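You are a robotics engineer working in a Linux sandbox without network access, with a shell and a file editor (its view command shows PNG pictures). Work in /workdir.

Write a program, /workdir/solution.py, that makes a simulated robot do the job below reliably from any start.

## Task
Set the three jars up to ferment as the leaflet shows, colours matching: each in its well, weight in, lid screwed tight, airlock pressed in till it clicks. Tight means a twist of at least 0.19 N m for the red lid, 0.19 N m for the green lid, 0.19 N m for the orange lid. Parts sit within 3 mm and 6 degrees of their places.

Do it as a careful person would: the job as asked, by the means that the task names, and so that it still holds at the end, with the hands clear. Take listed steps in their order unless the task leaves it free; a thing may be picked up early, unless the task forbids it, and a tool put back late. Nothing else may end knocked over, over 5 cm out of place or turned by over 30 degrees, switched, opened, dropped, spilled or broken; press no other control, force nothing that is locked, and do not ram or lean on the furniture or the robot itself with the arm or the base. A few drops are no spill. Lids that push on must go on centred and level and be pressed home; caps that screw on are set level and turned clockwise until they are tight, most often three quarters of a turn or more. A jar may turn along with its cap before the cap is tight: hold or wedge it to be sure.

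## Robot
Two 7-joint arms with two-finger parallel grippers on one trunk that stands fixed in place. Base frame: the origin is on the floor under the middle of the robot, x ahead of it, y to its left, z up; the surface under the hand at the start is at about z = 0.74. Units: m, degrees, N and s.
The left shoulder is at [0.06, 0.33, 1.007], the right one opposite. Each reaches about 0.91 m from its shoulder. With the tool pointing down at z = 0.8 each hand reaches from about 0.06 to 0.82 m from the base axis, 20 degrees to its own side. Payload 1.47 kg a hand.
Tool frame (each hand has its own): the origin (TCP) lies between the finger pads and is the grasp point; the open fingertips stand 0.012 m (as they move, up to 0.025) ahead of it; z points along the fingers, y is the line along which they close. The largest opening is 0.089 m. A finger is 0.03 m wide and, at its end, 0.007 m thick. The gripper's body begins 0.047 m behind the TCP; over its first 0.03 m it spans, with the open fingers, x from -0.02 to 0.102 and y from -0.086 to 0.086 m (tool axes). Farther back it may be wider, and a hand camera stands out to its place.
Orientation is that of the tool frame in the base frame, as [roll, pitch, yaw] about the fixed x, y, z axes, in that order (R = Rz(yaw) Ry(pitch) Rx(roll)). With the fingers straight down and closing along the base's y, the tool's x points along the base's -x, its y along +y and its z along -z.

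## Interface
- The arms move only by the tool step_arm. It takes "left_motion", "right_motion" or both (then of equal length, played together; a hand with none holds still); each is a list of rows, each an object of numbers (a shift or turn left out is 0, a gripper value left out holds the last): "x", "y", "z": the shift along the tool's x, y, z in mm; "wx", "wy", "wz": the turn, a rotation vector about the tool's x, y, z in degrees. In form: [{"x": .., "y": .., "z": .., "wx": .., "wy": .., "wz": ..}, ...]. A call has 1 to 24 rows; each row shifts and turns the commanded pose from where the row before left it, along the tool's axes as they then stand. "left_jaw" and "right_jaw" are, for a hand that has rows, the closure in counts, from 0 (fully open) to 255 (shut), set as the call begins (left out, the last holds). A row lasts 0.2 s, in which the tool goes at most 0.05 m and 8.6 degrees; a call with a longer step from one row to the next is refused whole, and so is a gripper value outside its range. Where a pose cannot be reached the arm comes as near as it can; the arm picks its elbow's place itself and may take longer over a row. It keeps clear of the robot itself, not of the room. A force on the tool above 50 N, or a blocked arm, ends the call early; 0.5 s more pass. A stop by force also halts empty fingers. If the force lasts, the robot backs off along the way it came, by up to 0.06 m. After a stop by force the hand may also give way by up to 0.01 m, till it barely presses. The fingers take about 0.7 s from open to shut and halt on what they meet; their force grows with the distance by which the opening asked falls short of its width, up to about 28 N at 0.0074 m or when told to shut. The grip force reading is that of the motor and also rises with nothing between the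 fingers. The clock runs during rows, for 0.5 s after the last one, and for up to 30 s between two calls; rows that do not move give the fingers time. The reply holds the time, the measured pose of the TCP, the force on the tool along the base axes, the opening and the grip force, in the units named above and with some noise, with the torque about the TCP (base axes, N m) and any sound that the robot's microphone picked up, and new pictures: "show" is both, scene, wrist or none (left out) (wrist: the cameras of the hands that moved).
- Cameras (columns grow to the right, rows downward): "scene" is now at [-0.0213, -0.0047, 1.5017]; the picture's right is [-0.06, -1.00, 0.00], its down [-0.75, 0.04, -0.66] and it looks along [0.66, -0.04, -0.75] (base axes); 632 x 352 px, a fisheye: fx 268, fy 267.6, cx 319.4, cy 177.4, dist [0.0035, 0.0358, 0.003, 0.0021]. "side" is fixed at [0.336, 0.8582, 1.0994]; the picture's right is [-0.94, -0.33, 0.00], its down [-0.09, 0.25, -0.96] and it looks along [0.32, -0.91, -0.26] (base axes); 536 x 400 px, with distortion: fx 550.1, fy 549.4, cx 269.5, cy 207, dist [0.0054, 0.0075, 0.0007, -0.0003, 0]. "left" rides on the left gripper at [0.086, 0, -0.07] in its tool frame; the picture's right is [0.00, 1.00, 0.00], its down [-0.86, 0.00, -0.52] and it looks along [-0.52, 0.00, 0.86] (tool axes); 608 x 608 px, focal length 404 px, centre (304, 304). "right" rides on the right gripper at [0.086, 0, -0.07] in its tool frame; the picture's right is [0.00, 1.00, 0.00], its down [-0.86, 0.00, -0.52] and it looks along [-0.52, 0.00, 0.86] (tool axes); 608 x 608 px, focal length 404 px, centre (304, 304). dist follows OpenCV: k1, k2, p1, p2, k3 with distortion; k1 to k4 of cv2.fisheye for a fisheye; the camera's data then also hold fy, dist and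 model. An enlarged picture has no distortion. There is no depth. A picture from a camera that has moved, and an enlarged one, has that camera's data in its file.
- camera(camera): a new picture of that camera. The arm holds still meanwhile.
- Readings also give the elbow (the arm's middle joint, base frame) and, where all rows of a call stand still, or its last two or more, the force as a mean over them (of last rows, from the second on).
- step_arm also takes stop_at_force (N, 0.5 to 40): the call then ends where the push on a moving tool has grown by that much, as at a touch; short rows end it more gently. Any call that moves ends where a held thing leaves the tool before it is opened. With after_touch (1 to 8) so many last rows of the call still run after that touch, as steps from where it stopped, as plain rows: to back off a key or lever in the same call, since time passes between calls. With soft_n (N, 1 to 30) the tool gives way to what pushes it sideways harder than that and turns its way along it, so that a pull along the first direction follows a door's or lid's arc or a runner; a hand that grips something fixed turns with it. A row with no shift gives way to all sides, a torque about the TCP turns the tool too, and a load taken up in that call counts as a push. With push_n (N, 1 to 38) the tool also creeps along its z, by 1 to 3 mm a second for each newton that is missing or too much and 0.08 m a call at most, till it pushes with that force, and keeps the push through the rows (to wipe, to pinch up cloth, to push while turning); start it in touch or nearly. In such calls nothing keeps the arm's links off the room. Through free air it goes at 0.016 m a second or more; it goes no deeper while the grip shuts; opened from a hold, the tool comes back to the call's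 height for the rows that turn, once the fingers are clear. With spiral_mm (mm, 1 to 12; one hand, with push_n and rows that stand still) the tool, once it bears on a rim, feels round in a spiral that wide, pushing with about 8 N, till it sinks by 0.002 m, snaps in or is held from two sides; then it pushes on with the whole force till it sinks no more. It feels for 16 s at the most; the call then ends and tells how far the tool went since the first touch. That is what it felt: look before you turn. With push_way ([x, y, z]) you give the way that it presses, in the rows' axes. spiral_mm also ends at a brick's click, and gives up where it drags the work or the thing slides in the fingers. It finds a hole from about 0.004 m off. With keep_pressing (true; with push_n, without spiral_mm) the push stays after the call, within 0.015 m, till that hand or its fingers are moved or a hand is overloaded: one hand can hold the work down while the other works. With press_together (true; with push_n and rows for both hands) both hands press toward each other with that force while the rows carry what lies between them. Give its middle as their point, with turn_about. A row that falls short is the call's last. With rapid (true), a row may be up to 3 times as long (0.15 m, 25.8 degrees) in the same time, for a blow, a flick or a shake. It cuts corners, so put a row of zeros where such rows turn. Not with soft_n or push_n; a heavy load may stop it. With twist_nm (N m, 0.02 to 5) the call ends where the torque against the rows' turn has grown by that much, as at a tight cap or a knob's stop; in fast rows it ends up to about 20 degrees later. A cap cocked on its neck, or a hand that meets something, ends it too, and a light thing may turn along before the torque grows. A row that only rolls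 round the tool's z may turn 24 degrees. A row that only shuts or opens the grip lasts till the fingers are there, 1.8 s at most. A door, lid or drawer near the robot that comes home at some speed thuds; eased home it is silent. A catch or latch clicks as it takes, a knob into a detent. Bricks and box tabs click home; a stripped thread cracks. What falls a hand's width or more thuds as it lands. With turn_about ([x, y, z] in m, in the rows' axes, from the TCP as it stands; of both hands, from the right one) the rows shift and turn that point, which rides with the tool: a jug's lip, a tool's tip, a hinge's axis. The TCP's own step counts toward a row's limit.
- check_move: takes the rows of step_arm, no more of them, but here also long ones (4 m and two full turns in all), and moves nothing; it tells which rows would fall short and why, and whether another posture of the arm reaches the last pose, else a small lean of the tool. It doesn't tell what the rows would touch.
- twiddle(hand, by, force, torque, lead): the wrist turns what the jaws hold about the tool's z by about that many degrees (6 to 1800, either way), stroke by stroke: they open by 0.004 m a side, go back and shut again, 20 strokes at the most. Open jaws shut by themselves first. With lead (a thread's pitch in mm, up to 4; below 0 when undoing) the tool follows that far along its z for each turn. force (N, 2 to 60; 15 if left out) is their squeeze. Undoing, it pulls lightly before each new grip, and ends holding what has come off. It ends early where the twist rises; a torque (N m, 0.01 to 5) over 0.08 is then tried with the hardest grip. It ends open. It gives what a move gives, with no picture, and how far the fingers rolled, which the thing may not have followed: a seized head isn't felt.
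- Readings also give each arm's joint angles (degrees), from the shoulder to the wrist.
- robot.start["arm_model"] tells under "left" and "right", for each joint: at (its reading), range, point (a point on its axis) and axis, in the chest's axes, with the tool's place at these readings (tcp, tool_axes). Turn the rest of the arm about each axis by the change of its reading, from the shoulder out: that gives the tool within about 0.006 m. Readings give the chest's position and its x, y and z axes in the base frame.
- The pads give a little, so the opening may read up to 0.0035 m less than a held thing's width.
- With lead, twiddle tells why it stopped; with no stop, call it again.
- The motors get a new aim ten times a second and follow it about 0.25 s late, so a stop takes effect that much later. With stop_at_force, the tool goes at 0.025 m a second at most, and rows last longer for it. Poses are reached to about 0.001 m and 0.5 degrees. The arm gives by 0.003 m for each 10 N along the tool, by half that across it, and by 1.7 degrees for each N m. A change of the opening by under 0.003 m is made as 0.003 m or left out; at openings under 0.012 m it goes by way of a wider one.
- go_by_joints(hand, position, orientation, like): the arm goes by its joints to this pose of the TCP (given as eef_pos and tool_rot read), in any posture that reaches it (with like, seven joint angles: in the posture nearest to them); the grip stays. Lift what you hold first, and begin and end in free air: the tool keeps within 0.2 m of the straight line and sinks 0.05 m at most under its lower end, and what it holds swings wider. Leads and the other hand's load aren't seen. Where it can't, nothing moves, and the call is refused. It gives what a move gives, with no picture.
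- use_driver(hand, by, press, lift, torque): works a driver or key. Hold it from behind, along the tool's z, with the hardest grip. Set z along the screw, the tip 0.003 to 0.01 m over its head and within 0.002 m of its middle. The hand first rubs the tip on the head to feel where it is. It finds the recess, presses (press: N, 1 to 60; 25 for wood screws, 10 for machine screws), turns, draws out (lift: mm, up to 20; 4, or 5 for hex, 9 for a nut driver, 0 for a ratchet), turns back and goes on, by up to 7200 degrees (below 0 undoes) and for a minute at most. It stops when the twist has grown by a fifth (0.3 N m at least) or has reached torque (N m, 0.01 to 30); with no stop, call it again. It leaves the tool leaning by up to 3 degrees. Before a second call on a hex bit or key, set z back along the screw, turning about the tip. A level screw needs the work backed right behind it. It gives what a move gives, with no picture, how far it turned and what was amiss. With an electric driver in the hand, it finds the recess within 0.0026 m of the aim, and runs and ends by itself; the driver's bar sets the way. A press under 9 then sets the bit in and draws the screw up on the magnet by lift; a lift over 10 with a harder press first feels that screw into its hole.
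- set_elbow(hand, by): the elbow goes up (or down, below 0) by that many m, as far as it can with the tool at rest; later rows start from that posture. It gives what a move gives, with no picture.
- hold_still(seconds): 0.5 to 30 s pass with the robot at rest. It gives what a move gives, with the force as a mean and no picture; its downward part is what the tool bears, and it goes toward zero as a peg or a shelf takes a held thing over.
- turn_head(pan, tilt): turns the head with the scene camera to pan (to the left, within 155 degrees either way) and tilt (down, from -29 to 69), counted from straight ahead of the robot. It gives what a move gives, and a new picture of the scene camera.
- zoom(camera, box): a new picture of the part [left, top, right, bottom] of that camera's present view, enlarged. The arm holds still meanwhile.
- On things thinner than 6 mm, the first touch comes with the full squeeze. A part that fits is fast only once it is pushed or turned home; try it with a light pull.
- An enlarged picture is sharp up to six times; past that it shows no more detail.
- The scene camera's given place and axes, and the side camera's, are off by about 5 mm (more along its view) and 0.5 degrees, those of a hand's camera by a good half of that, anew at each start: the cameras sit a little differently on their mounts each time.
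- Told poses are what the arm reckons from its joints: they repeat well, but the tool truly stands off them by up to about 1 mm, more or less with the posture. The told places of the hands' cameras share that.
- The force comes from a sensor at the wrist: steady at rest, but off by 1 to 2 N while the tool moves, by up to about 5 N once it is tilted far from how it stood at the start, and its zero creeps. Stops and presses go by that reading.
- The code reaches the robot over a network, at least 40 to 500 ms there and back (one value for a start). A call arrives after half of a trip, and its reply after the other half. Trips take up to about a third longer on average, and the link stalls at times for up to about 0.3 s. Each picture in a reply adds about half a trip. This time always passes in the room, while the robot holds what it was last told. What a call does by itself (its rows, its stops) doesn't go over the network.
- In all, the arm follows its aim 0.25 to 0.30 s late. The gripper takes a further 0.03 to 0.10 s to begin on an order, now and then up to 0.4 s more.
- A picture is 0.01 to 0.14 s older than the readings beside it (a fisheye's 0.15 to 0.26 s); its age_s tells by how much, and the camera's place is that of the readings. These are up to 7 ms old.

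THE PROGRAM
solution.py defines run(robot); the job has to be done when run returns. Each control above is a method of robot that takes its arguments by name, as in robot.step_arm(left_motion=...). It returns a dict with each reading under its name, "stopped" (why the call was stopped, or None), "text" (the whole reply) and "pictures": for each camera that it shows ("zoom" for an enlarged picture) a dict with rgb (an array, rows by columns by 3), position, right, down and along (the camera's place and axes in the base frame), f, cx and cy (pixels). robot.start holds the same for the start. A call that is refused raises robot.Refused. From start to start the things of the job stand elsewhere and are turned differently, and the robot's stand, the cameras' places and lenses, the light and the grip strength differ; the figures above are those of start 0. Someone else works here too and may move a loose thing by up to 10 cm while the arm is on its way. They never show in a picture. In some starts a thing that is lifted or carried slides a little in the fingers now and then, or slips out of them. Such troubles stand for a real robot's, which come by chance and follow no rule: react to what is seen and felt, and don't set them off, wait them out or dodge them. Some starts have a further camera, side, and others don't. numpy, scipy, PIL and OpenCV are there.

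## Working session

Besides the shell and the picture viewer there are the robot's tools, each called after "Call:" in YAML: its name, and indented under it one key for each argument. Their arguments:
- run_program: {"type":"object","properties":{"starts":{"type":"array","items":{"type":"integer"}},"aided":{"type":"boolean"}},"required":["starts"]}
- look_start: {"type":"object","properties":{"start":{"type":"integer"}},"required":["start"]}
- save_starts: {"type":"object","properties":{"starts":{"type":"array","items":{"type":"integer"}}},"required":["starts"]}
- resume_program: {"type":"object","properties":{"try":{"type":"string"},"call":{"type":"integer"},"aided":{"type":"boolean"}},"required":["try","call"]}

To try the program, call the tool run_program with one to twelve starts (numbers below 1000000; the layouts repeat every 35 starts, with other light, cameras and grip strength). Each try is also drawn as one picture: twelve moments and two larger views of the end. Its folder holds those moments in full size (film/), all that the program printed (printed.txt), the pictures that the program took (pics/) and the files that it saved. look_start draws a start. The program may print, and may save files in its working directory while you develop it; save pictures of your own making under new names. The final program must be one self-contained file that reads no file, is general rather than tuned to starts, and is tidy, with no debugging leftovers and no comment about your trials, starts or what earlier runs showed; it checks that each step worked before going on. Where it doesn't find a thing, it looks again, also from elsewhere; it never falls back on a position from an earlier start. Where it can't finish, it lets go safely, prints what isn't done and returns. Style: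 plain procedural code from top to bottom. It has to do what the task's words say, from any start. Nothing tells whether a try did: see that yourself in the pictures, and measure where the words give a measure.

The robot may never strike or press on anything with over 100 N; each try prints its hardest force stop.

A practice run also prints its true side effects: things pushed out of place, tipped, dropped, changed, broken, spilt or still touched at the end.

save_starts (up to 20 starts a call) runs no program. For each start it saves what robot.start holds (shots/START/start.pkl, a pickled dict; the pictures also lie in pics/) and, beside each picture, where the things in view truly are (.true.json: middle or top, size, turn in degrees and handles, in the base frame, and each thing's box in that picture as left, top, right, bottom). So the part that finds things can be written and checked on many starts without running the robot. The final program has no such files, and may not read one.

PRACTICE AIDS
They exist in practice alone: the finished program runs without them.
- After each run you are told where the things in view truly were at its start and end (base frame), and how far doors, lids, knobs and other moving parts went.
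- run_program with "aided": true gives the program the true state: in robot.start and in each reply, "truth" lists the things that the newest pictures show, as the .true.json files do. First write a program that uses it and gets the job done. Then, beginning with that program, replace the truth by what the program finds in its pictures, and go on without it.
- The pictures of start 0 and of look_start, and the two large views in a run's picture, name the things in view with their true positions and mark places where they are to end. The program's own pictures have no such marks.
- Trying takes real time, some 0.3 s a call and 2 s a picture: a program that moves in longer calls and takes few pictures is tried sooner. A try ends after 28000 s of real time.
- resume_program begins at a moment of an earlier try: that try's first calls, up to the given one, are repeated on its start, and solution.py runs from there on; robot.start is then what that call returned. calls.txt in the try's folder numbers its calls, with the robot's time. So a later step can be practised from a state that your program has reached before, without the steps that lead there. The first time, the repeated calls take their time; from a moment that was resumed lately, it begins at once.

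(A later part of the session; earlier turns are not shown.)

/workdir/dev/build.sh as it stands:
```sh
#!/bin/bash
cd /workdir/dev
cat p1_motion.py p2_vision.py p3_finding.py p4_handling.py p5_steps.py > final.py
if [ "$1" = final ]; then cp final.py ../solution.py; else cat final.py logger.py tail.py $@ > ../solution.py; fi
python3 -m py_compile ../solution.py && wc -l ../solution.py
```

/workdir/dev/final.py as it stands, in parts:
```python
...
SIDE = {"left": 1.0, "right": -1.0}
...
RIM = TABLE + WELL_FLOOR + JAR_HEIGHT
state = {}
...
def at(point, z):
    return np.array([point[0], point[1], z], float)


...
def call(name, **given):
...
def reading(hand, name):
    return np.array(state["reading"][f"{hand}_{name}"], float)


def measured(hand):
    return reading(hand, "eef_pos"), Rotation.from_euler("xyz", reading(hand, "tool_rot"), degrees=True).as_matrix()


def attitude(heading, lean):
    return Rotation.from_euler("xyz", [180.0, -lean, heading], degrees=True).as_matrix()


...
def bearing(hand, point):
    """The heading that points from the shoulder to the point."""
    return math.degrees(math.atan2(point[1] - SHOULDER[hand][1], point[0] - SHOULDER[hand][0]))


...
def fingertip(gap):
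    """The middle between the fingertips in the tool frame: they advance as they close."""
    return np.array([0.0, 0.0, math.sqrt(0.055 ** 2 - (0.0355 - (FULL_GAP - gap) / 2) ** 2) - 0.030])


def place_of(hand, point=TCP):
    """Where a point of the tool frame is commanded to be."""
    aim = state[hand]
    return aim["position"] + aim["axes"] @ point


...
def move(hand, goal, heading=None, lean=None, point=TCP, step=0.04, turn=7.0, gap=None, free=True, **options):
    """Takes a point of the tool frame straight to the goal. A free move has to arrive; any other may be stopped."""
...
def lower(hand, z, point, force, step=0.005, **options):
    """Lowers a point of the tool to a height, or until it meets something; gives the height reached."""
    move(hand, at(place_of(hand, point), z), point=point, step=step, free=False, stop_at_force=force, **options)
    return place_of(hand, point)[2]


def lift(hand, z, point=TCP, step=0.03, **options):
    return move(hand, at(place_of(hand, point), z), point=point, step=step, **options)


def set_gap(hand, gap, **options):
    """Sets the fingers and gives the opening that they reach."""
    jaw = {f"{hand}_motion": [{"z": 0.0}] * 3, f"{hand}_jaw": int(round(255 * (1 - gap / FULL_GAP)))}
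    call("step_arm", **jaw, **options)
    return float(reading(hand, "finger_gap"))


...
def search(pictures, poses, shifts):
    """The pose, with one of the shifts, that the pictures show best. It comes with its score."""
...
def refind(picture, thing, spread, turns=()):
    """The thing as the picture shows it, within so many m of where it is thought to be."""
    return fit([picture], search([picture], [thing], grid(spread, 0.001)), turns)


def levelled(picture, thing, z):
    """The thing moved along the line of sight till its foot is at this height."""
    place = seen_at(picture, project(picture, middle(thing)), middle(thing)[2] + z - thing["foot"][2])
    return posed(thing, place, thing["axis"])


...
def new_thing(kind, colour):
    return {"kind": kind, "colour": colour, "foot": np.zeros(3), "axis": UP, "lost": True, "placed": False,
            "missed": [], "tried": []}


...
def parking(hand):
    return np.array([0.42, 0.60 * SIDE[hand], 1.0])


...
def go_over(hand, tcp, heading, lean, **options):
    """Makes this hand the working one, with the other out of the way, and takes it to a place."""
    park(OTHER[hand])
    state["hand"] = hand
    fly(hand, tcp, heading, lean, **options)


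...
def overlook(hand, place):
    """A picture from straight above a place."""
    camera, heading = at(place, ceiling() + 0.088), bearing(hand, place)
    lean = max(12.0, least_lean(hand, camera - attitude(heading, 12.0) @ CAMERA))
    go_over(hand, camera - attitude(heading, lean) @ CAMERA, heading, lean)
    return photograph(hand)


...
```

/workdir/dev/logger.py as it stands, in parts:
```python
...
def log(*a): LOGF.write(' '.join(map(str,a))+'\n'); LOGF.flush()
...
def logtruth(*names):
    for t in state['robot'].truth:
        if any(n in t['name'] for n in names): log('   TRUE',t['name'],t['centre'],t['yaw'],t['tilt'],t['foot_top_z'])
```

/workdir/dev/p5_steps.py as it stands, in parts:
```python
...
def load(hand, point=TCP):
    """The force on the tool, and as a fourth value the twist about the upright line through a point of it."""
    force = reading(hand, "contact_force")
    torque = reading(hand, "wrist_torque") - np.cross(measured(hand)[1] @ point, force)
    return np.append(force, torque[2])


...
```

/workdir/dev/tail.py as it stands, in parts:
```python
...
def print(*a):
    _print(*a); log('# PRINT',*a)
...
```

```bash
cd /workdir; cat dev/short.py; grep -n "picked orange weight" runs/015_start0/log.txt; awk '/picked orange weight/{f=1} f{print; n++} n>60{exit}' runs/015_start0/log.txt | cut -c1-260
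```

```text
import sys,re
f,a=sys.argv[1],sys.argv[2]; n=int(sys.argv[3]) if len(sys.argv)>3 else 60; skip=sys.argv[4] if len(sys.argv)>4 else 'XXXX'
L=open(f'/workdir/runs/{f}/log.txt').read().split('\n'); i=next(k for k,l in enumerate(L) if a in l)
for l in L[i:i+n]:
    if re.search(skip,l): continue
    l=re.sub(r' q( -?\d+){7}','',l); l=re.sub(r'^(\d+) [\d.]+ ',r'\1 ',l); l=re.sub(r'(?<![0-9])0\.','.',l).replace('   TRUE','  T').replace(' (right hand)','').replace(' (left hand)','')
    print(l[:170])
257:# picked orange weight [0.6068 0.0583 0.74  ] tilt 0.0 sc 0.91 sup 1.00 err [-0.2  0.3  0. ] true tilt 0 z 0.74
# picked orange weight [0.6068 0.0583 0.74  ] tilt 0.0 sc 0.91 sup 1.00 err [-0.2  0.3  0. ] true tilt 0 z 0.74
163 316.2 r 0.6067 0.0584 0.8417 | 180.0 0.1 -179.9 F 0.1 -0.2 -0.7 T 0.03 0.01 0.0 g 0.0132 q 5 61 56 65 -49 76 -123
  PIC 164 right
# inspect [ 0.8  0.9 41.1] lean -2.2 best 0.80 err [-0.6  1.3  1.6] true tilt 0 z 0.799
165 323.5 r 0.6352 -0.139 0.8415 | -180.0 0.0 14.6 F 0.1 -0.2 -0.7 T 0.04 0.0 0.01 g 0.0132 q -9 39 35 90 -25 58 19
166 325.0 r 0.6348 -0.1392 0.9067 | -180.0 0.0 14.6 F 0.0 -0.3 -1.1 T 0.04 0.01 0.0 g 0.0132 q -9 34 37 86 -22 66 16
167 326.4 r 0.7074 -0.1616 0.9069 | -180.0 0.0 14.7 F -0.1 -0.2 -0.5 T 0.06 -0.04 0.0 g 0.0132 q -3 48 32 61 -24 76 11
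  PIC 168 right
# inspect [-0.7  1.4 42.9] lean -0.8 best 0.76 err [-1.1 -0.1 -0. ] true tilt 0 z 0.864
169 328.5 r 0.7089 -0.1618 0.9061 | 179.7 0.8 14.4 F 0.3 -0.3 -0.6 T 0.05 0.04 -0.01 g 0.0132 q -2 49 32 59 -24 78 11
170 332.6 r 0.7085 -0.1619 0.861 | -179.8 0.7 14.4 F 0.2 -0.5 -0.6 T 0.08 0.03 0.0 g 0.0132 q -3 51 31 64 -25 71 11
171 334.2 r 0.7087 -0.1621 0.8614 | -179.9 0.6 14.4 F 0.6 -1.5 -0.3 T -0.01 0.03 0.0 g 0.0172 q -3 51 31 64 -25 71 11
172 335.8 r 0.7088 -0.1613 0.9072 | -179.8 0.6 14.4 F 0.2 -0.1 -0.4 T 0.02 0.02 -0.01 g 0.0185 q -3 49 33 59 -25 77 11
173 337.2 r 0.6407 -0.1808 0.9078 | -179.9 -12.0 14.3 F 0.6 -0.3 -0.1 T 0.05 0.07 0.01 g 0.0185 q -20 24 39 104 -21 45 14
  PIC 174 right
  refind orange mouth [ 0.7077 -0.1639  0.747 ] tilt 0.0 sc 0.58 sup 1.00 err [-0.3  0.1 -1. ] true tilt 0 z 0.748
  refind orange weight [ 0.7077 -0.1618  0.8184] tilt 0.0 sc 0.96 sup 0.98 err [-0.3 -0.8  0.4] true tilt 0 z 0.818
# LOOK weight_is_in False orange weight [ 0.7077 -0.1618  0.818 ] tilt 0.0 sc 0.91 sup 1.00 err [-0.3 -0.8  0. ] true tilt 0 z 0.818
175 339.2 r 0.7065 -0.1627 0.9063 | -180.0 0.1 1.9 F 0.2 -0.1 0.1 T 0.02 0.01 0.0 g 0.0185 q -3 48 31 62 -23 75 23
176 342.8 r 0.7077 -0.1628 0.8729 | 180.0 0.0 1.4 F 0.3 -0.6 0.0 T 0.06 0.07 0.01 g 0.0185 q -3 49 30 65 -23 71 24 stopped in row 14 (right hand): the force on the tool changed by as much as was asked; 
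# PRINT The orange weight: the fingers met something.
# RECOVER
177 344.7 r 0.7078 -0.1628 0.8734 | 180.0 -0.1 1.4 F 1.2 -0.7 0.7 T 0.06 0.05 -0.02 g 0.024 q -3 49 30 65 -23 71 24
178 345.9 r 0.7074 -0.1631 0.9068 | 180.0 -0.1 1.4 F 0.4 -0.6 -0.2 T 0.09 0.06 0.0 g 0.0244 q -2 47 30 62 -22 75 23
179 347.4 r 0.6398 -0.1812 0.9081 | 179.9 -12.1 14.4 F 0.3 -0.1 -0.4 T 0.02 0.03 0.0 g 0.0244 q -18 23 37 104 -20 45 13
  PIC 180 right
  refind orange mouth [ 0.7078 -0.163   0.747 ] tilt 0.0 sc 0.58 sup 1.00 err [-0.2 -0.  -1. ] true tilt 0 z 0.748
  refind orange weight [ 0.7067 -0.161   0.8184] tilt 0.0 sc 0.96 sup 1.00 err [-0.3 -0.   0.4] true tilt 0 z 0.818
# LOOK weight_is_in False orange weight [ 0.7067 -0.161   0.818 ] tilt 0.0 sc 0.91 sup 1.00 err [-0.3 -0.   0. ] true tilt 0 z 0.818
181 349.4 r 0.7072 -0.1624 0.907 | -179.8 0.2 29.0 F 0.6 -0.4 0.2 T 0.08 0.07 0.0 g 0.0185 q -4 49 33 61 -25 76 -3
182 352.9 r 0.7076 -0.1622 0.873 | -179.8 0.2 28.9 F 0.6 -0.7 -0.1 T 0.09 0.07 0.0 g 0.0185 q -4 50 33 64 -25 72 -2 stopped in row 13 (right hand): the force on the tool changed by as much as was asked; 
# PRINT The orange weight: the fingers met something.
# RECOVER
183 354.6 r 0.7069 -0.1622 0.8735 | -179.9 0.0 28.9 F 2.1 -1.0 0.5 T 0.04 0.02 0.02 g 0.024 q -4 50 33 65 -26 71 -2
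184 355.8 r 0.707 -0.1624 0.9063 | -180.0 0.0 29.0 F 0.5 -0.5 -0.5 T 0.08 0.06 0.0 g 0.0244 q -3 48 33 61 -25 76 -3
185 357.3 r 0.6401 -0.1803 0.908 | -179.9 -12.3 14.2 F 0.1 -0.3 -0.6 T 0.04 -0.01 0.02 g 0.0244 q -17 23 35 105 -19 44 13
  PIC 186 right
  refind orange mouth [ 0.7077 -0.1634  0.7469] tilt 0.0 sc 0.58 sup 1.00 err [-0.3 -0.4 -1.1] true tilt 0 z 0.748
  refind orange weight [ 0.7062 -0.1611  0.8183] tilt 0.0 sc 0.94 sup 1.00 err [ 0.2 -0.1  0.3] true tilt 0 z 0.818
# LOOK weight_is_in False orange weight [ 0.7062 -0.1611  0.818 ] tilt 0.0 sc 0.91 sup 1.00 err [ 0.2 -0.1  0. ] true tilt 0 z 0.818
187 359.5 r 0.7069 -0.163 0.9063 | -179.8 0.0 33.7 F 0.8 -0.7 0.0 T 0.11 0.1 0.0 g 0.0191 q -4 48 33 62 -25 76 -7
188 363.1 r 0.7074 -0.1623 0.8734 | -179.8 -0.1 33.6 F 0.6 -0.3 0.0 T 0.08 0.08 0.0 g 0.0191 q -4 49 32 65 -25 71 -7 stopped in row 14 (right hand): the force on the tool changed by as much as was asked; 
# PRINT The orange weight: the fingers met something.
# RECOVER
189 364.8 r 0.7066 -0.1622 0.8734 | 179.8 0.0 34.0 F 1.7 -0.9 -0.2 T 0.07 0.06 0.01 g 0.0249 q -4 49 32 65 -25 71 -7
190 366.0 r 0.7066 -0.1621 0.9056 | 179.9 0.0 34.0 F 0.5 -0.6 -0.2 T 0.1 0.08 -0.01 g 0.0253 q -3 48 32 62 -24 75 -8
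191 367.6 r 0.6401 -0.1808 0.9072 | 179.9 -11.9 14.3 F 0.5 -0.5 -0.6 T 0.09 0.04 0.01 g 0.0253 q -16 23 34 104 -18 45 12
  PIC 192 right
  refind orange mouth [ 0.708  -0.164   0.7471] tilt 0.0 sc 0.57 sup 1.00 err [ 0.  -0.  -0.9] true tilt 0 z 0.748
  refind orange weight [ 0.7065 -0.1617  0.8184] tilt 0.0 sc 0.94 sup 1.00 err [-0.5 -0.7  0.4] true tilt 0 z 0.818
# LOOK weight_is_in False orange weight [ 0.7065 -0.1617  0.818 ] tilt 0.0 sc 0.91 sup 1.00 err [-0.5 -0.7  0. ] true tilt 0 z 0.818
193 369.9 r 0.707 -0.1629 0.9056 | -179.8 -0.1 33.5 F 0.1 -0.4 0.3 T 0.08 0.0 0.0 g 0.0191 q -3 48 32 62 -24 75 -8
194 373.6 r 0.7079 -0.1633 0.8732 | -179.8 -0.1 33.4 F 0.3 -0.5 0.5 T 0.1 0.05 -0.01 g 0.0191 q -4 49 31 65 -24 71 -7 stopped in row 15 (right hand): the force on the tool changed by as much as was asked; 
# PRINT The orange weight: the fingers met something.
# RECOVER
195 375.3 r 0.7078 -0.1633 0.8733 | -179.9 -0.1 33.4 F 0.4 -1.1 -0.1 T 0.06 0.04 0.0 g 0.0249 q -3 49 31 65 -24 71 -7
196 376.7 r 0.7074 -0.1625 0.9063 | -179.9 -0.2 33.4 F 0.7 -0.6 -0.3 T 0.09 0.11 -0.01 g 0.0253 q -3 48 31 62 -23 75 -8
197 378.5 r 0.6407 -0.1817 0.9076 | -180.0 -12.0 14.4 F 0.4 -0.4 0.0 T 0.08 0.05 0.02 g 0.0253 q -14 23 32 104 -17 44 11
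  PIC 198 right
  refind orange mouth [ 0.7082 -0.1641  0.7471] tilt 0.0 sc 0.57 sup 1.00 err [-0.8 -0.1 -0.9] true tilt 0 z 0.748
  refind orange weight [ 0.7066 -0.1618  0.8184] tilt 0.0 sc 0.94 sup 0.98 err [-0.4  0.2  0.4] true tilt 0 z 0.818
```

```bash
cd /workdir; ls runs/015_start0; cat dev/off2.py
```

```text
calls.txt
film
film.png
log.txt
pics
pics.pkl
printed.txt
solution.py
import sys,time,collections,pickle,os,json,glob,copy; sys.path.insert(0,'/workdir/dev')
for f in ('p1_motion','p2_vision','p3_finding','p4_handling','p5_steps'): exec(open(f'/workdir/dev/{f}.py').read())
from data import sheet,JN
np.set_printoptions(precision=4,suppress=True,linewidth=200)
_C={}
def recs(run):
    if run not in _C: _C[run]={p['n']:p for p in pickle.load(open(f'/workdir/runs/{run}/pics.pkl','rb'))}
    return _C[run]
def pic(run,n):
    p=recs(run)[n]; h=p['hand']; f=sorted(glob.glob(f'/workdir/runs/{run}/pics/*_{h}.json'))
    f=[x for x in f if int(os.path.basename(x).split('_')[0])>0]
    k=[m for m,q in recs(run).items() if q['hand']==h].index(n)
    t=json.load(open(f[k])); t['rgb']=cv2.imread(f[k][:-4]+'png')[...,::-1].copy()
    state.update(table={h:p['table']},things=copy.deepcopy(p['things']),wells=copy.deepcopy(p['wells']),reading=p['reading'],held=None,fixtures=[])
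    P=remounted(develop(t,h),p['mount']); P['rgb']=t['rgb']; P['truth']=p['truth']; P['hand']=h
    return P
def draw(P,things,gain=1.3,parts=None):
    im=cv2.convertScaleAbs(P['rgb'],alpha=gain)
    for t in things:
        for prof,_ in parts or SHAPE[t['kind']]:
            h=cv2.convexHull(np.round((project(P,surface(t,prof))-0.5)*16).astype(np.int32)); cv2.polylines(im,[h],True,(255,255,0),1,cv2.LINE_AA,4)
    return im
def tru(P,kind,c,near=None):
    name={'jar':JN.get(c),'mouth':JN.get(c),'weight':'glass weight'}.get(kind) or f'{c} {kind}'
    L=[t for t in P['truth'] if t['name']==name]
    if near is not None: L.sort(key=lambda t:apart(t['centre'],near))
    return L and dict(new_thing(kind,c),foot=at(L[0]['centre'],L[0]['foot_top_z'][0]),tilt=L[0]['tilt'],centre=np.array(L[0]['centre']))
def tagged(run,pat):
    import re
    out=[];n=None
    for l in open(f'/workdir/runs/{run}/log.txt'):
        if l.startswith('  PIC'): n=int(l.split()[1])
        elif re.search(pat,l): out.append(n)
    return out
```

```bash
cd /workdir; cat > dev/wrel.py <<'E'
import sys,re,glob
for run in sys.argv[1:]:
  for f in sorted(glob.glob(f'/workdir/runs/{run}*/log.txt')):
    L=open(f).read().split('\n')
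    for i,l in enumerate(L):
        if l.startswith('# LOOK weight_is_in') and 'tilt' in l:
            j=i
            while j>0 and not L[j].startswith(('# inspect','# LOOK','# RECOVER')) or j==i: j-=1
            if not L[j].startswith('# inspect'): continue
            ins=L[j]
            calls=[x for x in L[j:i] if re.match(r'\d+ [\d.]+ [lr] ',x)]
            ref=[x for x in L[j:i] if 'refind' in x]
            num=lambda x:[float(v) for v in re.search(r'\[(.*?)\]',x).group(1).split()]
            m,w=num(ref[0]),num(ref[1])
            print(f.split('/')[-2][4:],l.split()[4],calls[0].split()[2],ins[10:60].split('best')[0],'w-j %.1f %.1f'%((w[0]-m[0])*1e3,(w[1]-m[1])*1e3))
            for c in calls[-4:-1]:
                p=c.split(); print('     tcp-j %.1f %.1f z %s'%((float(p[3])-m[0])*1e3,(float(p[4])-m[1])*1e3,p[5]),' '.join(p[7:14]),'g',p[19], 'STOP' if 'stopped' in c else '')
E
python3 dev/wrel.py 015
```

```text
start0 red l [-0.7  1.4 41.6] lean 2.7  w-j 0.1 0.1
     tcp-j -0.3 2.2 z 0.862 -179.9 -2.5 -23.9 F 0.2 0.2 -0.4 g 0.0136 
     tcp-j -0.3 2.1 z 0.8624 -179.9 -2.5 -23.9 F -0.1 0.4 -0.1 g 0.0176 
     tcp-j -0.1 2.3 z 0.9064 -179.9 -2.5 -23.9 F 0.2 0.0 0.4 g 0.0185 
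start0 green r [-1.6  0.2 40.5] lean 2.1  w-j 0.5 -0.1
     tcp-j 0.8 -0.6 z 0.8612 -180.0 -2.1 22.6 F -0.1 -0.2 -0.5 g 0.0136 
     tcp-j 0.5 -0.1 z 0.8614 -179.9 -2.1 22.7 F -0.9 0.6 -0.1 g 0.0176 
     tcp-j 0.7 -0.1 z 0.9067 -180.0 -2.1 22.6 F 0.2 -0.1 -0.1 g 0.0185 
start0 orange r [-0.7  1.4 42.9] lean -0.8  w-j 0.0 2.1
     tcp-j 0.8 2.0 z 0.861 -179.8 0.7 14.4 F 0.2 -0.5 -0.6 g 0.0132 
     tcp-j 1.0 1.8 z 0.8614 -179.9 0.6 14.4 F 0.6 -1.5 -0.3 g 0.0172 
     tcp-j 1.1 2.6 z 0.9072 -179.8 0.6 14.4 F 0.2 -0.1 -0.4 g 0.0185 
start10 red l [-0.7 -0.2 40.3] lean 5.9  w-j -1.1 -0.3
     tcp-j -2.9 0.5 z 0.8605 179.9 -5.8 -23.6 F 0.3 0.2 -0.4 g 0.0135 
     tcp-j -2.6 0.5 z 0.8612 179.9 -5.8 -23.7 F 0.8 1.0 -0.8 g 0.0173 
     tcp-j -3.4 -0.4 z 0.9063 179.9 -5.7 -23.7 F -0.2 0.2 -0.8 g 0.0185 
start10 green r [-1.5  0.9 42. ] lean 4.0  w-j -0.6 0.6
     tcp-j -1.4 -1.5 z 0.8622 -179.9 -4.0 21.8 F 0.1 0.1 -0.1 g 0.0135 
     tcp-j -1.2 -1.4 z 0.8619 -180.0 -4.0 21.8 F 0.8 -1.0 0.3 g 0.0173 
     tcp-j -1.5 -0.5 z 0.9052 -179.9 -3.9 21.9 F 0.2 0.0 -0.1 g 0.0185 
start10 orange r [-0.5  0.3 41.7] lean 0.2  w-j 0.6 -0.3
     tcp-j 0.5 -0.1 z 0.8609 179.9 -0.2 13.9 F -0.1 0.1 -0.1 g 0.0135 
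     tcp-j 0.4 0.3 z 0.8611 179.9 -0.2 13.9 F -0.2 0.7 0.3 g 0.018 
     tcp-j 0.9 1.3 z 0.9055 179.9 -0.2 13.9 F 0.3 -0.1 -0.4 g 0.0192 
start16 red l [-0.4 -0.6 42.2] lean 0.2  w-j -0.6 -0.3
     tcp-j -0.4 0.2 z 0.8611 -179.9 -0.3 -23.7 F -0.1 0.2 -0.4 g 0.0137 
     tcp-j -0.4 0.4 z 0.861 -179.9 -0.3 -23.7 F -0.4 0.9 0.1 g 0.0175 
     tcp-j -0.5 0.4 z 0.905 -179.9 -0.2 -23.7 F -0.1 0.3 -0.3 g 0.0192 
start16 green r [ 0.3 -0.2 41.7] lean 0.1  w-j 1.1 -0.6
     tcp-j 0.3 -0.5 z 0.8602 -179.9 0.1 25.0 F -0.4 0.2 -0.8 g 0.0137 
     tcp-j 0.0 -0.3 z 0.8606 -180.0 0.1 25.0 F 0.0 0.8 -0.7 g 0.0175 
     tcp-j -0.2 -0.2 z 0.9058 179.8 -0.1 25.0 F -0.2 0.2 -0.3 g 0.0192 
start16 orange r [ 0.2 -0.3 41.6] lean -0.1  w-j 0.3 0.0
     tcp-j -0.1 0.1 z 0.8612 180.0 0.0 16.5 F 0.1 0.1 -0.5 g 0.0137 
     tcp-j -0.1 0.2 z 0.8613 180.0 0.0 16.5 F 0.5 0.4 -0.1 g 0.0172 
     tcp-j -0.5 0.8 z 0.9061 180.0 0.1 16.6 F 0.0 -0.4 -0.8 g 0.0185 
start17 red l [-2.   0.2 41.9] lean 6.0  w-j -0.3 -0.4
     tcp-j -1.3 1.9 z 0.8609 180.0 -6.0 -23.2 F -0.8 -0.1 -0.4 g 0.0136 
     tcp-j -1.0 2.1 z 0.8611 180.0 -6.0 -23.2 F 0.2 0.2 0.4 g 0.0173 
     tcp-j -1.6 1.6 z 0.9038 179.9 -5.9 -23.3 F -0.8 -0.5 -1.0 g 0.0184 
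start17 green r [-1.9  0.2 41. ] lean 5.0  w-j 0.2 0.6
     tcp-j -1.0 -0.6 z 0.8618 180.0 -5.0 22.1 F -0.5 0.1 -0.9 g 0.0136 
     tcp-j -1.0 -1.2 z 0.8622 179.9 -5.1 22.1 F 0.6 -0.4 -0.3 g 0.0184 
     tcp-j -0.8 -0.5 z 0.9065 180.0 -5.1 22.1 F -0.4 0.3 -0.1 g 0.0191 
start17 orange r [ 0.2  0.  41.4] lean -0.2  w-j 0.3 -0.2
     tcp-j 0.8 -0.3 z 0.8612 -179.8 0.4 13.9 F -0.4 0.8 -0.7 g 0.0136 
     tcp-j 0.8 -0.3 z 0.8614 -179.8 0.4 13.9 F -0.6 0.8 -0.3 g 0.0179 
     tcp-j 0.7 -0.1 z 0.9067 -179.8 0.4 13.9 F -0.7 0.8 -0.3 g 0.0191 
start5 red l [ 0.3  0.9 40.6] lean 0.1  w-j 0.1 0.7
     tcp-j 0.0 -1.1 z 0.86 179.9 -0.2 -23.7 F -0.3 -0.3 0.6 g 0.0137 
     tcp-j -0.3 -2.1 z 0.8607 180.0 -0.1 -23.7 F -0.1 -0.5 1.0 g 0.0181 
     tcp-j -0.6 -1.3 z 0.9057 179.9 -0.1 -23.7 F -0.4 0.0 0.0 g 0.0192 
start5 green r [-1.4 -0.3 40.8] lean 0.3  w-j 0.9 -1.2
     tcp-j 2.1 -0.3 z 0.8614 -179.9 -0.3 24.1 F 0.0 0.3 0.1 g 0.0137 
     tcp-j 1.9 0.1 z 0.8611 -179.9 -0.3 24.1 F -0.4 1.2 2.4 g 0.0181 
     tcp-j 1.8 0.3 z 0.9058 -179.9 -0.3 24.1 F 0.1 0.2 0.0 g 0.0192 
start5 orange r [-0.4 -0.5 41.9] lean 0.0  w-j 0.6 -1.7
     tcp-j 2.0 -0.3 z 0.8601 179.8 0.0 15.5 F -0.1 0.1 0.2 g 0.0137 
     tcp-j 1.8 0.3 z 0.86 180.0 0.0 15.6 F -0.7 0.9 0.3 g 0.0178 
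     tcp-j 2.2 0.3 z 0.9059 180.0 -0.1 15.6 F 0.3 0.0 0.2 g 0.0192 
start9 red l [-1.8 -0.4 42.1] lean 6.0  w-j 0.4 0.3
     tcp-j -1.7 0.7 z 0.8622 180.0 -5.9 -22.5 F -0.5 -0.6 -0.5 g 0.0137 
     tcp-j -1.6 0.3 z 0.8627 180.0 -6.0 -22.5 F -0.1 -1.7 0.3 g 0.018 
     tcp-j -1.6 1.0 z 0.9055 180.0 -5.9 -22.5 F -0.5 -0.7 -0.7 g 0.0193 
start9 green r [-1.7  1.3 40.8] lean 6.2  w-j 0.2 0.7
     tcp-j -2.1 0.1 z 0.8634 179.9 -6.1 22.3 F -0.6 0.0 -0.2 g 0.0137 
     tcp-j -2.0 0.2 z 0.8634 179.9 -6.1 22.3 F 0.2 -0.5 0.3 g 0.0173 
     tcp-j -2.6 0.6 z 0.9062 -180.0 -6.1 22.4 F -0.2 0.1 -0.4 g 0.0184 
start9 orange r [-1.1  1.1 41.6] lean 0.1  w-j -0.6 0.2
     tcp-j 0.8 1.1 z 0.8607 -179.9 -0.1 14.4 F -0.4 0.1 -0.3 g 0.0137 
     tcp-j 0.6 1.4 z 0.8611 -179.9 -0.2 14.5 F -0.9 0.4 0.3 g 0.018 
     tcp-j 0.4 1.1 z 0.9059 -179.9 -0.1 14.5 F 0.0 0.0 -0.5 g 0.0193 
```

```bash
cd /workdir; python3 - <<'E'
import re,glob
for f in sorted(glob.glob('runs/015_start9/log.txt'))+['runs/015_start17/log.txt']:
    L=[l.split() for l in open(f) if re.match(r'\d+ [\d.]+ [lr] ',l)]
    out=[]
    for a,b,c in zip(L,L[1:],L[2:]):
        if a[2]==b[2]==c[2] and float(b[19])>float(a[19])+0.002 and abs(float(a[5])-float(b[5]))<0.004: out.append(f'{a[19]}>{b[19]}>{c[19]} z{b[5]} dt{float(b[1])-float(a[1]):.1f}')
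    print(f); print('\n'.join(out[:40:1]))
E
grep -n "weight" dev/e*.py | head -20
```

```text
runs/015_start9/log.txt
0.0628>0.0887>0.0887 z0.8263 dt1.6
0.0628>0.0887>0.0887 z0.8254 dt1.5
0.0625>0.0887>0.0887 z0.8273 dt1.6
0.0137>0.018>0.0193 z0.8627 dt1.6
0.0137>0.0364>0.0364 z0.7807 dt1.8
0.0137>0.0173>0.0184 z0.8634 dt1.6
0.0184>0.0887>0.036 z0.906 dt2.8
0.0137>0.018>0.0193 z0.8611 dt1.5
0.0193>0.0887>0.0799 z0.9058 dt3.9
0.0605>0.0743>0.0743 z0.877 dt2.0
0.0605>0.074>0.074 z0.8653 dt2.4
0.0605>0.0736>0.0733 z0.8651 dt1.6
0.0596>0.0736>0.0736 z0.8647 dt1.5
0.0596>0.0736>0.0736 z0.8657 dt1.5
0.0596>0.0736>0.0736 z0.8656 dt1.6
0.0596>0.0736>0.0736 z0.8655 dt1.5
0.0596>0.0796>0.0796 z0.8654 dt1.6
0.0796>0.0887>0.0796 z0.9064 dt2.7
0.0599>0.074>0.074 z0.8753 dt1.6
0.0599>0.0736>0.0736 z0.8653 dt2.3
0.0599>0.0736>0.0736 z0.8648 dt1.6
0.0599>0.074>0.074 z0.8645 dt1.5
0.0599>0.074>0.074 z0.8651 dt1.8
0.0599>0.074>0.074 z0.8653 dt1.6
0.0605>0.0805>0.0805 z0.8654 dt1.6
0.0805>0.0887>0.0799 z0.9061 dt2.3
0.0592>0.0736>0.0736 z0.8725 dt1.6
0.0592>0.0743>0.0743 z0.8647 dt1.6
0.0592>0.0743>0.0743 z0.8641 dt1.6
0.0592>0.0743>0.0743 z0.8639 dt1.7
0.0592>0.0733>0.0733 z0.8634 dt1.5
0.0592>0.0736>0.0736 z0.8648 dt1.6
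0.0605>0.0792>0.0792 z0.8642 dt1.6
0.0796>0.0887>0.0547 z0.9804 dt3.3
0.0324>0.0547>0.0547 z0.9214 dt1.5
0.0>0.0887>0.0547 z0.9819 dt3.2
0.0324>0.0547>0.0547 z0.9206 dt1.5
0.0547>0.0887>0.0547 z0.9808 dt2.0
0.0324>0.0553>0.0553 z0.9194 dt1.5
runs/015_start17/log.txt
0.0628>0.0888>0.0888 z0.84 dt2.4
0.0628>0.0888>0.0888 z0.8256 dt1.6
0.0623>0.0888>0.0888 z0.8265 dt1.4
0.0136>0.0173>0.0184 z0.8611 dt1.4
0.0136>0.0361>0.0361 z0.7814 dt1.6
0.0136>0.0184>0.0191 z0.8622 dt1.3
0.0191>0.0888>0.0363 z0.9074 dt3.7
0.0136>0.0179>0.0191 z0.8614 dt1.4
0.0191>0.0888>0.08 z0.9058 dt3.7
0.0591>0.0736>0.0736 z0.8765 dt1.4
0.0591>0.0736>0.0736 z0.8656 dt1.4
0.0591>0.0736>0.0736 z0.8653 dt2.2
0.0591>0.0736>0.0736 z0.8646 dt1.4
0.0591>0.0736>0.0736 z0.8653 dt1.3
0.0591>0.0736>0.0736 z0.8657 dt1.4
0.0591>0.0796>0.0796 z0.8656 dt1.6
0.0796>0.0883>0.0796 z0.9062 dt2.5
0.0605>0.0805>0.0805 z0.7651 dt1.3
0.0805>0.0865>0.0865 z0.9054 dt1.4
0.0865>0.0888>0.08 z0.9069 dt3.1
0.06>0.0741>0.0741 z0.8744 dt1.4
0.06>0.0736>0.0736 z0.8651 dt1.4
0.06>0.0736>0.0736 z0.865 dt1.8
0.06>0.0736>0.0736 z0.8657 dt2.2
0.06>0.0741>0.0741 z0.8648 dt1.4
0.06>0.0741>0.0741 z0.865 dt1.4
0.0605>0.0796>0.0796 z0.8648 dt1.6
0.0796>0.0883>0.0796 z0.9078 dt2.3
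0.0605>0.0731>0.0731 z0.8727 dt1.4
0.06>0.0741>0.0741 z0.8644 dt1.3
0.06>0.0741>0.0741 z0.8643 dt1.4
0.06>0.0741>0.0741 z0.8638 dt1.4
0.06>0.0741>0.0741 z0.8636 dt2.1
0.0605>0.0743>0.0743 z0.8646 dt1.4
0.06>0.0805>0.0805 z0.8646 dt1.5
0.0805>0.0888>0.0547 z0.9812 dt3.0
0.0324>0.0547>0.0547 z0.9199 dt1.4
0.0547>0.0888>0.0547 z0.9811 dt2.6
0.0324>0.0547>0.0547 z0.9216 dt1.3
0.0>0.0888>0.0547 z0.9816 dt1.7
dev/e3.py:1:def weight(h,src,j):
dev/e3.py:14:    show('weight')
dev/e3.py:18:    weight('left',np.array([0.607,0.23,0]),J['red'])
dev/e3.py:20:    weight('right',np.array([0.607,0.058,0]),J['green'])
dev/e3.py:21:    weight('right',np.array([0.442,0.254,0]),J['orange'])
dev/e4.py:18:    show('weight')
dev/e5.py:19:        names=['jar','weight'] if s>0 else ['lid','airlock']
dev/e6.py:28:    ws=sorted([np.array(t['centre']) for t in ALL if 'weight' in t['name']],key=lambda p:-p[1])
dev/e6.py:34:        if not in_reach(h,at(w,0.80),bearing(h,w),t,0.64): log('skip weight'); continue
dev/e6.py:35:        travel(h,at(w,0.80),bearing(h,w),t,0.87,tip,gap=0.04); snap(h,'weight')
dev/e6.py:36:        w=C('glass weight',w); move(h,at(w,0.775),point=tip); lower(h,0.7565,tip,5); snap(h,'weight low')
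dev/e6.py:38:        travel(h,at(j,0.885)-0.04*way(a),a,t,0.885,tip); snap(h,'weight held '+c)
dev/e6.py:39:        move(h,at(j,0.878),point=tip); snap(h,'weight over '+c)
dev/e6.py:40:        lower(h,0.832,tip,3); set_gap(h,0.019); lift(h,0.88,tip,step=0.015); snap(h,'weight set '+c); logtruth('weight',JN[c])
dev/e6.py:49:        lower(h,0.845,pt,3,step=0.002); snap(h,'lid on '+c); logtruth('weight',JN[c],c+' lid')
dev/e6.py:61:        set_gap(h,FULL_GAP); lift(h,0.92); snap(h,'lid set '+c); logtruth('weight',JN[c],c+' lid')
dev/e6.py:73:        snap(h,'airlock in '+c); set_gap(h,0.055); lift(h,0.98); snap(h,'airlock set '+c); logtruth('weight',JN[c],c+' ')
dev/e7.py:29:    ws=sorted([np.array(t['centre']) for t in ALL if 'weight' in t['name']],key=lambda p:-p[1])
dev/e7.py:35:        if not in_reach(h,at(w,0.80),bearing(h,w),t,0.64): log('skip weight'); continue
dev/e7.py:36:        travel(h,at(w,0.80),bearing(h,w),t,0.87,tip,gap=0.04); snap(h,'weight')
```

```bash
cd /workdir; ls runs/015_start0/film; ls runs/015_start0/pics | head -60; grep -n "fingers met" -B6 runs/015_start5/log.txt | cut -c1-200 | head -50
```

```text
00_0s.png
01_22s.png
02_56s.png
03_77s.png
04_103s.png
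05_123s.png
06_156s.png
07_184s.png
08_234s.png
09_280s.png
10_353s.png
11_414s.png
000_left.json
000_left.png
000_right.json
000_right.png
000_scene.json
000_scene.png
000_side.json
000_side.png
004_scene.json
004_scene.png
005_zoom.json
005_zoom.png
006_zoom.json
006_zoom.png
009_right.json
009_right.png
011_right.json
011_right.png
014_right.json
014_right.png
016_right.json
016_right.png
021_left.json
021_left.png
024_left.json
024_left.png
027_left.json
027_left.png
029_left.json
029_left.png
033_left.json
033_left.png
036_left.json
036_left.png
039_left.json
039_left.png
046_left.json
046_left.png
049_left.json
049_left.png
056_left.json
056_left.png
059_left.json
059_left.png
062_left.json
062_left.png
065_left.json
065_left.png
070_left.json
070_left.png
073_left.json
073_left.png
076_left.json
076_left.png
083_left.json
083_left.png
085_left.json
085_left.png
092_left.json
092_left.png
275-  PIC 176 right
276-  refind orange mouth [ 0.6841 -0.1558  0.7468] tilt 0.0 sc 0.58 sup 1.00 err [ 0.1 -0.8 -1.2] true tilt 0 z 0.748
277-  refind orange weight [ 0.6847 -0.1575  0.8187] tilt 0.0 sc 0.94 sup 0.98 err [-0.3 -0.5  0.7] true tilt 0 z 0.818
278-# LOOK weight_is_in False orange weight [ 0.6847 -0.1575  0.818 ] tilt 0.0 sc 0.85 sup 1.00 err [-0.3 -0.5  0. ] true tilt 0 z 0.818
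279-177 296.9 r 0.6836 -0.1565 0.9056 | -179.9 0.0 17.6 F -0.2 0.1 0.2 T -0.03 -0.03 0.01 g 0.0192 q -8 44 38 71 -27 73 11
280-178 300.4 r 0.6849 -0.1565 0.8734 | -180.0 0.0 17.5 F 0.2 0.1 0.5 T -0.02 0.02 0.01 g 0.0192 q -8 46 37 73 -27 68 12 stopped in row 14 (right hand): the force on the tool changed by as much as was
281:# PRINT The orange weight: the fingers met something.
--
286-  PIC 182 right
287-  refind orange mouth [ 0.6845 -0.1554  0.747 ] tilt 0.0 sc 0.58 sup 1.00 err [ 0.5 -0.4 -1. ] true tilt 0 z 0.748
288-  refind orange weight [ 0.685  -0.1578  0.8187] tilt 0.0 sc 0.94 sup 0.98 err [-0.   0.2  0.7] true tilt 0 z 0.818
289-# LOOK weight_is_in False orange weight [ 0.685  -0.1578  0.818 ] tilt 0.0 sc 0.85 sup 1.00 err [-0.   0.2  0. ] true tilt 0 z 0.818
290-183 305.5 r 0.6848 -0.1559 0.9053 | -179.9 0.2 11.6 F 0.1 0.4 0.4 T -0.05 0.0 0.02 g 0.0192 q -7 44 36 70 -25 72 16
291-184 309.0 r 0.6855 -0.1565 0.8733 | -180.0 0.0 11.5 F 0.6 0.1 1.0 T -0.03 0.04 0.01 g 0.0192 q -7 45 34 73 -26 68 17 stopped in row 14 (right hand): the force on the tool changed by as much as was
292:# PRINT The orange weight: the fingers met something.
--
297-  PIC 188 right
298-  refind orange mouth [ 0.6858 -0.1558  0.7469] tilt 0.0 sc 0.58 sup 1.00 err [-0.2  0.2 -1.1] true tilt 0 z 0.748
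299-  refind orange weight [ 0.686  -0.1586  0.8188] tilt 0.0 sc 0.96 sup 0.98 err [ 0.  -0.6  0.8] true tilt 0 z 0.818
300-# LOOK weight_is_in False orange weight [ 0.6861 -0.1586  0.818 ] tilt 0.0 sc 0.85 sup 1.00 err [ 0.1 -0.6  0. ] true tilt 0 z 0.818
301-189 314.1 r 0.6862 -0.1566 0.9062 | 179.9 0.2 4.2 F 0.3 0.1 0.8 T -0.03 0.03 0.01 g 0.0192 q -5 43 33 70 -23 72 23
302-190 317.5 r 0.6865 -0.1564 0.8733 | 179.9 0.1 4.2 F 0.2 0.1 1.5 T -0.06 0.02 0.02 g 0.0192 q -5 45 32 73 -24 68 23 stopped in row 14 (right hand): the force on the tool changed by as much as was a
303:# PRINT The orange weight: the fingers met something.
--
308-  PIC 194 right
309-  refind orange mouth [ 0.6864 -0.1549  0.7466] tilt 0.0 sc 0.59 sup 1.00 err [ 0.4  0.1 -1.4] true tilt 0 z 0.748
310-  refind orange weight [ 0.6863 -0.1575  0.8186] tilt 0.0 sc 0.95 sup 0.92 err [0.3 0.5 0.6] true tilt 0 z 0.818
311-# LOOK weight_is_in False orange weight [ 0.6864 -0.1575  0.818 ] tilt 0.0 sc 0.85 sup 1.00 err [0.4 0.5 0. ] true tilt 0 z 0.818
312-195 322.8 r 0.6868 -0.1555 0.9055 | -179.8 0.2 -0.9 F 0.4 -0.2 1.2 T 0.01 0.03 0.02 g 0.0192 q -4 43 30 70 -21 72 27
313-196 326.2 r 0.6867 -0.1554 0.873 | -179.9 0.2 -0.8 F 0.1 0.0 1.2 T 0.02 0.0 0.02 g 0.0192 q -4 44 29 73 -22 67 27 stopped in row 14 (right hand): the force on the tool changed by as much as was as
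314:# PRINT The orange weight: the fingers met something.
--
319-  PIC 200 right
320-  refind orange mouth [ 0.6858 -0.1557  0.7466] tilt 0.0 sc 0.58 sup 1.00 err [-0.2 -0.7 -1.4] true tilt 0 z 0.748
321-  refind orange weight [ 0.6853 -0.1587  0.8186] tilt 0.0 sc 0.95 sup 0.98 err [-0.7 -0.7  0.6] true tilt 0 z 0.818
322-# LOOK weight_is_in False orange weight [ 0.6853 -0.1587  0.818 ] tilt 0.0 sc 0.85 sup 1.00 err [-0.7 -0.7  0. ] true tilt 0 z 0.818
323-201 331.8 r 0.6861 -0.1574 0.9054 | -179.9 0.3 -9.7 F 0.0 -0.1 0.2 T 0.01 -0.02 0.01 g 0.0192 q -2 42 28 70 -19 71 34
324-202 335.2 r 0.6864 -0.1565 0.8736 | -180.0 0.2 -9.6 F 0.3 0.2 0.8 T -0.04 0.02 0.02 g 0.0192 q -2 43 27 73 -19 67 35 stopped in row 14 (right hand): the force on the tool changed by as much as was
325:# PRINT The orange weight: the fingers met something.
--
330-  PIC 206 right
331-  refind orange mouth [ 0.6846 -0.1553  0.7468] tilt 0.0 sc 0.57 sup 1.00 err [ 0.6 -0.3 -1.2] true tilt 0 z 0.748
332-  refind orange weight [ 0.684  -0.1583  0.8187] tilt 0.0 sc 0.95 sup 0.98 err [ 0.  -0.3  0.7] true tilt 0 z 0.818
333-# LOOK weight_is_in False orange weight [ 0.684  -0.1583  0.818 ] tilt 0.0 sc 0.85 sup 1.00 err [ 0.  -0.3  0. ] true tilt 0 z 0.818
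334-207 341.0 r 0.6844 -0.1556 0.9058 | -179.7 0.0 -10.8 F 0.1 0.3 0.6 T -0.03 -0.01 0.02 g 0.0192 q -1 41 26 71 -18 70 35
335-208 344.5 r 0.685 -0.1567 0.8736 | -179.7 -0.2 -10.8 F 0.2 0.3 1.1 T -0.04 -0.01 0.02 g 0.0192 q -1 42 25 74 -18 66 36 stopped in row 14 (right hand): the force on the tool changed by as much as w
336:# PRINT The orange weight: the fingers met something.
--
341-  PIC 212 right
342-  refind orange mouth [ 0.6843 -0.1553  0.7468] tilt 0.0 sc 0.58 sup 1.00 err [ 0.3 -0.3 -1.2] true tilt 0 z 0.748
```

```bash
cd /workdir; sed -n 168,174p runs/015_start0/calls.txt | cut -c1-200; cat > dev/e10.py <<'E'

def adopt(robot,hand):
    state.update(robot=robot, reading=robot.start, hand=hand, held=None, top=RIM + 0.008, table={}, fixtures=[],things={},wells={})
    state["head shift"], state["mount"] = np.zeros(3), {h: np.zeros(6) for h in SIDE}
    for h in SIDE:
        p,a=measured(h); r=reading(h,'tool_rot')
        state[h]=dict(position=p,axes=attitude(r[2],-r[1]),heading=r[2],lean=-r[1])
def check(h,tag):
    here=state[h].copy()
    j=np.array([0.7077,-0.1639,0.748])
    pic=overlook(h,j)
    m=refind(pic,dict(new_thing('mouth','orange'),foot=j),0.01); m=levelled(pic,m,0.748)
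    w=refind(pic,dict(new_thing('weight','orange'),foot=at(j,0.818)),0.01); w=levelled(pic,w,0.818)
    log('# CHECK',tag,m['foot'],np.round((w['foot']-m['foot'])[:2]*1000,1)); logtruth('carrot','weight')
    return m['foot'],w['foot']
def _run(robot):
    h='right'; adopt(robot,h); state['left']['position']=parking('left')
    state['mount'][h]=np.array(MOUNT)
    set_gap(h,0.0168); call('hold_still',seconds=0.6)
    for k in range(7):
        lift(h,place_of(h)[2]+0.002)
    lift(h,0.906)
    j,w=check(h,'small opening')
    for want in ((0.002,0),(0,0),(0,-0.003),(0,0)):
        hd=bearing(h,j); tip=fingertip(0.0)
        go_over(h,at(w,0.906),hd,0.0,gap=0.0)
        lower(h,0.837,tip,2,step=0.003)
        move(h,place_of(h)+at(j+np.append(want,0)-w,0),step=0.001,free=False)
        lift(h,0.88,step=0.005); lift(h,0.906)
        j,w=check(h,f'drag to {want}')
E
grep "# mount right" runs/015_start0/log.txt; python3 - <<'E'
import pickle
P=pickle.load(open('/workdir/runs/015_start0/pics.pkl','rb'))
m=[p for p in P if p['hand']=='right'][-1]['mount']
open('/workdir/dev/e10.py','a').write(f'MOUNT={m.tolist()}\n')
E
dev/build.sh e10.py
```

```text
168 326.7 s camera
169 328.5 s step_arm
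170 332.6 s step_arm
171 334.2 s step_arm
172 335.8 s step_arm
173 337.2 s step_arm
174 337.6 s camera
# mount right [ 0.2 -1.8  2.2 -1.6 -0.7 -6.4] shift [-0.0101  0.0049 -0.    ] [array([0.7044, 0.0477, 0.768 ]), array([ 0.7065, -0.0573,  0.768 ]), array([ 0.7087, -0.1623,  0.768 ])]
1379 ../solution.py
```

Call:
resume_program:
  try: "015_start0"
  call: 170
  aided: true

```text
start 0: the program ran to its end; ended at 399 s after 40 calls; force stops 0; side effects: none; picture: runs/016_start0/film.png
truly, at the start (base frame, m): jar board middle [0.707, -0.058, 0.754], turned -89.0 degrees; beet jar middle [0.832, 0.262, 0.794], turned -63.0 degrees; glass weight middle [0.442, 0.254, 0.751], turned -113.0 degrees; bean jar middle [0.73, 0.337, 0.794], turned -79.0 degrees; glass weight middle [0.607, 0.23, 0.751], turned -97.0 degrees; carrot jar middle [0.687, 0.216, 0.794], turned -112.0 degrees; glass weight middle [0.607, 0.058, 0.751], turned -79.0 degrees; red lid middle [0.565, -0.458, 0.75], turned -86.0 degrees; red airlock middle [0.758, -0.377, 0.793], turned -107.0 degrees; green lid middle [0.577, -0.336, 0.75], turned -72.0 degrees; green airlock middle [0.737, -0.443, 0.793], turned -107.0 degrees; orange lid middle [0.564, -0.219, 0.75], turned -87.0 degrees; orange airlock middle [0.779, -0.31, 0.793], turned -107.0 degrees; airlock stand middle [0.758, -0.377, 0.754], turned -107.0 degrees
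truly, at the end (base frame, m): jar board middle [0.707, -0.058, 0.754], turned -89.0 degrees; beet jar middle [0.706, 0.047, 0.802], turned -101.0 degrees; glass weight middle [0.708, -0.06, 0.829], turned -150.0 degrees; bean jar middle [0.707, -0.059, 0.802], turned -80.0 degrees; glass weight middle [0.706, 0.047, 0.829], turned -107.0 degrees; carrot jar middle [0.709, -0.163, 0.802], turned -134.0 degrees; glass weight middle [0.708, -0.161, 0.829], turned 115.0 degrees; red lid middle [0.565, -0.458, 0.75], turned -86.0 degrees; red airlock middle [0.758, -0.377, 0.793], turned -107.0 degrees; green lid middle [0.577, -0.336, 0.75], turned -72.0 degrees; green airlock middle [0.737, -0.443, 0.793], turned -107.0 degrees; orange lid middle [0.564, -0.219, 0.75], turned -87.0 degrees; orange airlock middle [0.779, -0.31, 0.793], turned -107.0 degrees; airlock stand middle [0.758, -0.377, 0.754], turned -107.0 degrees; leaflet middle [0.98, -0.336, 0.873], turned -91.0 degrees
calls 40 t 398.1 real 54 cpu 1
```

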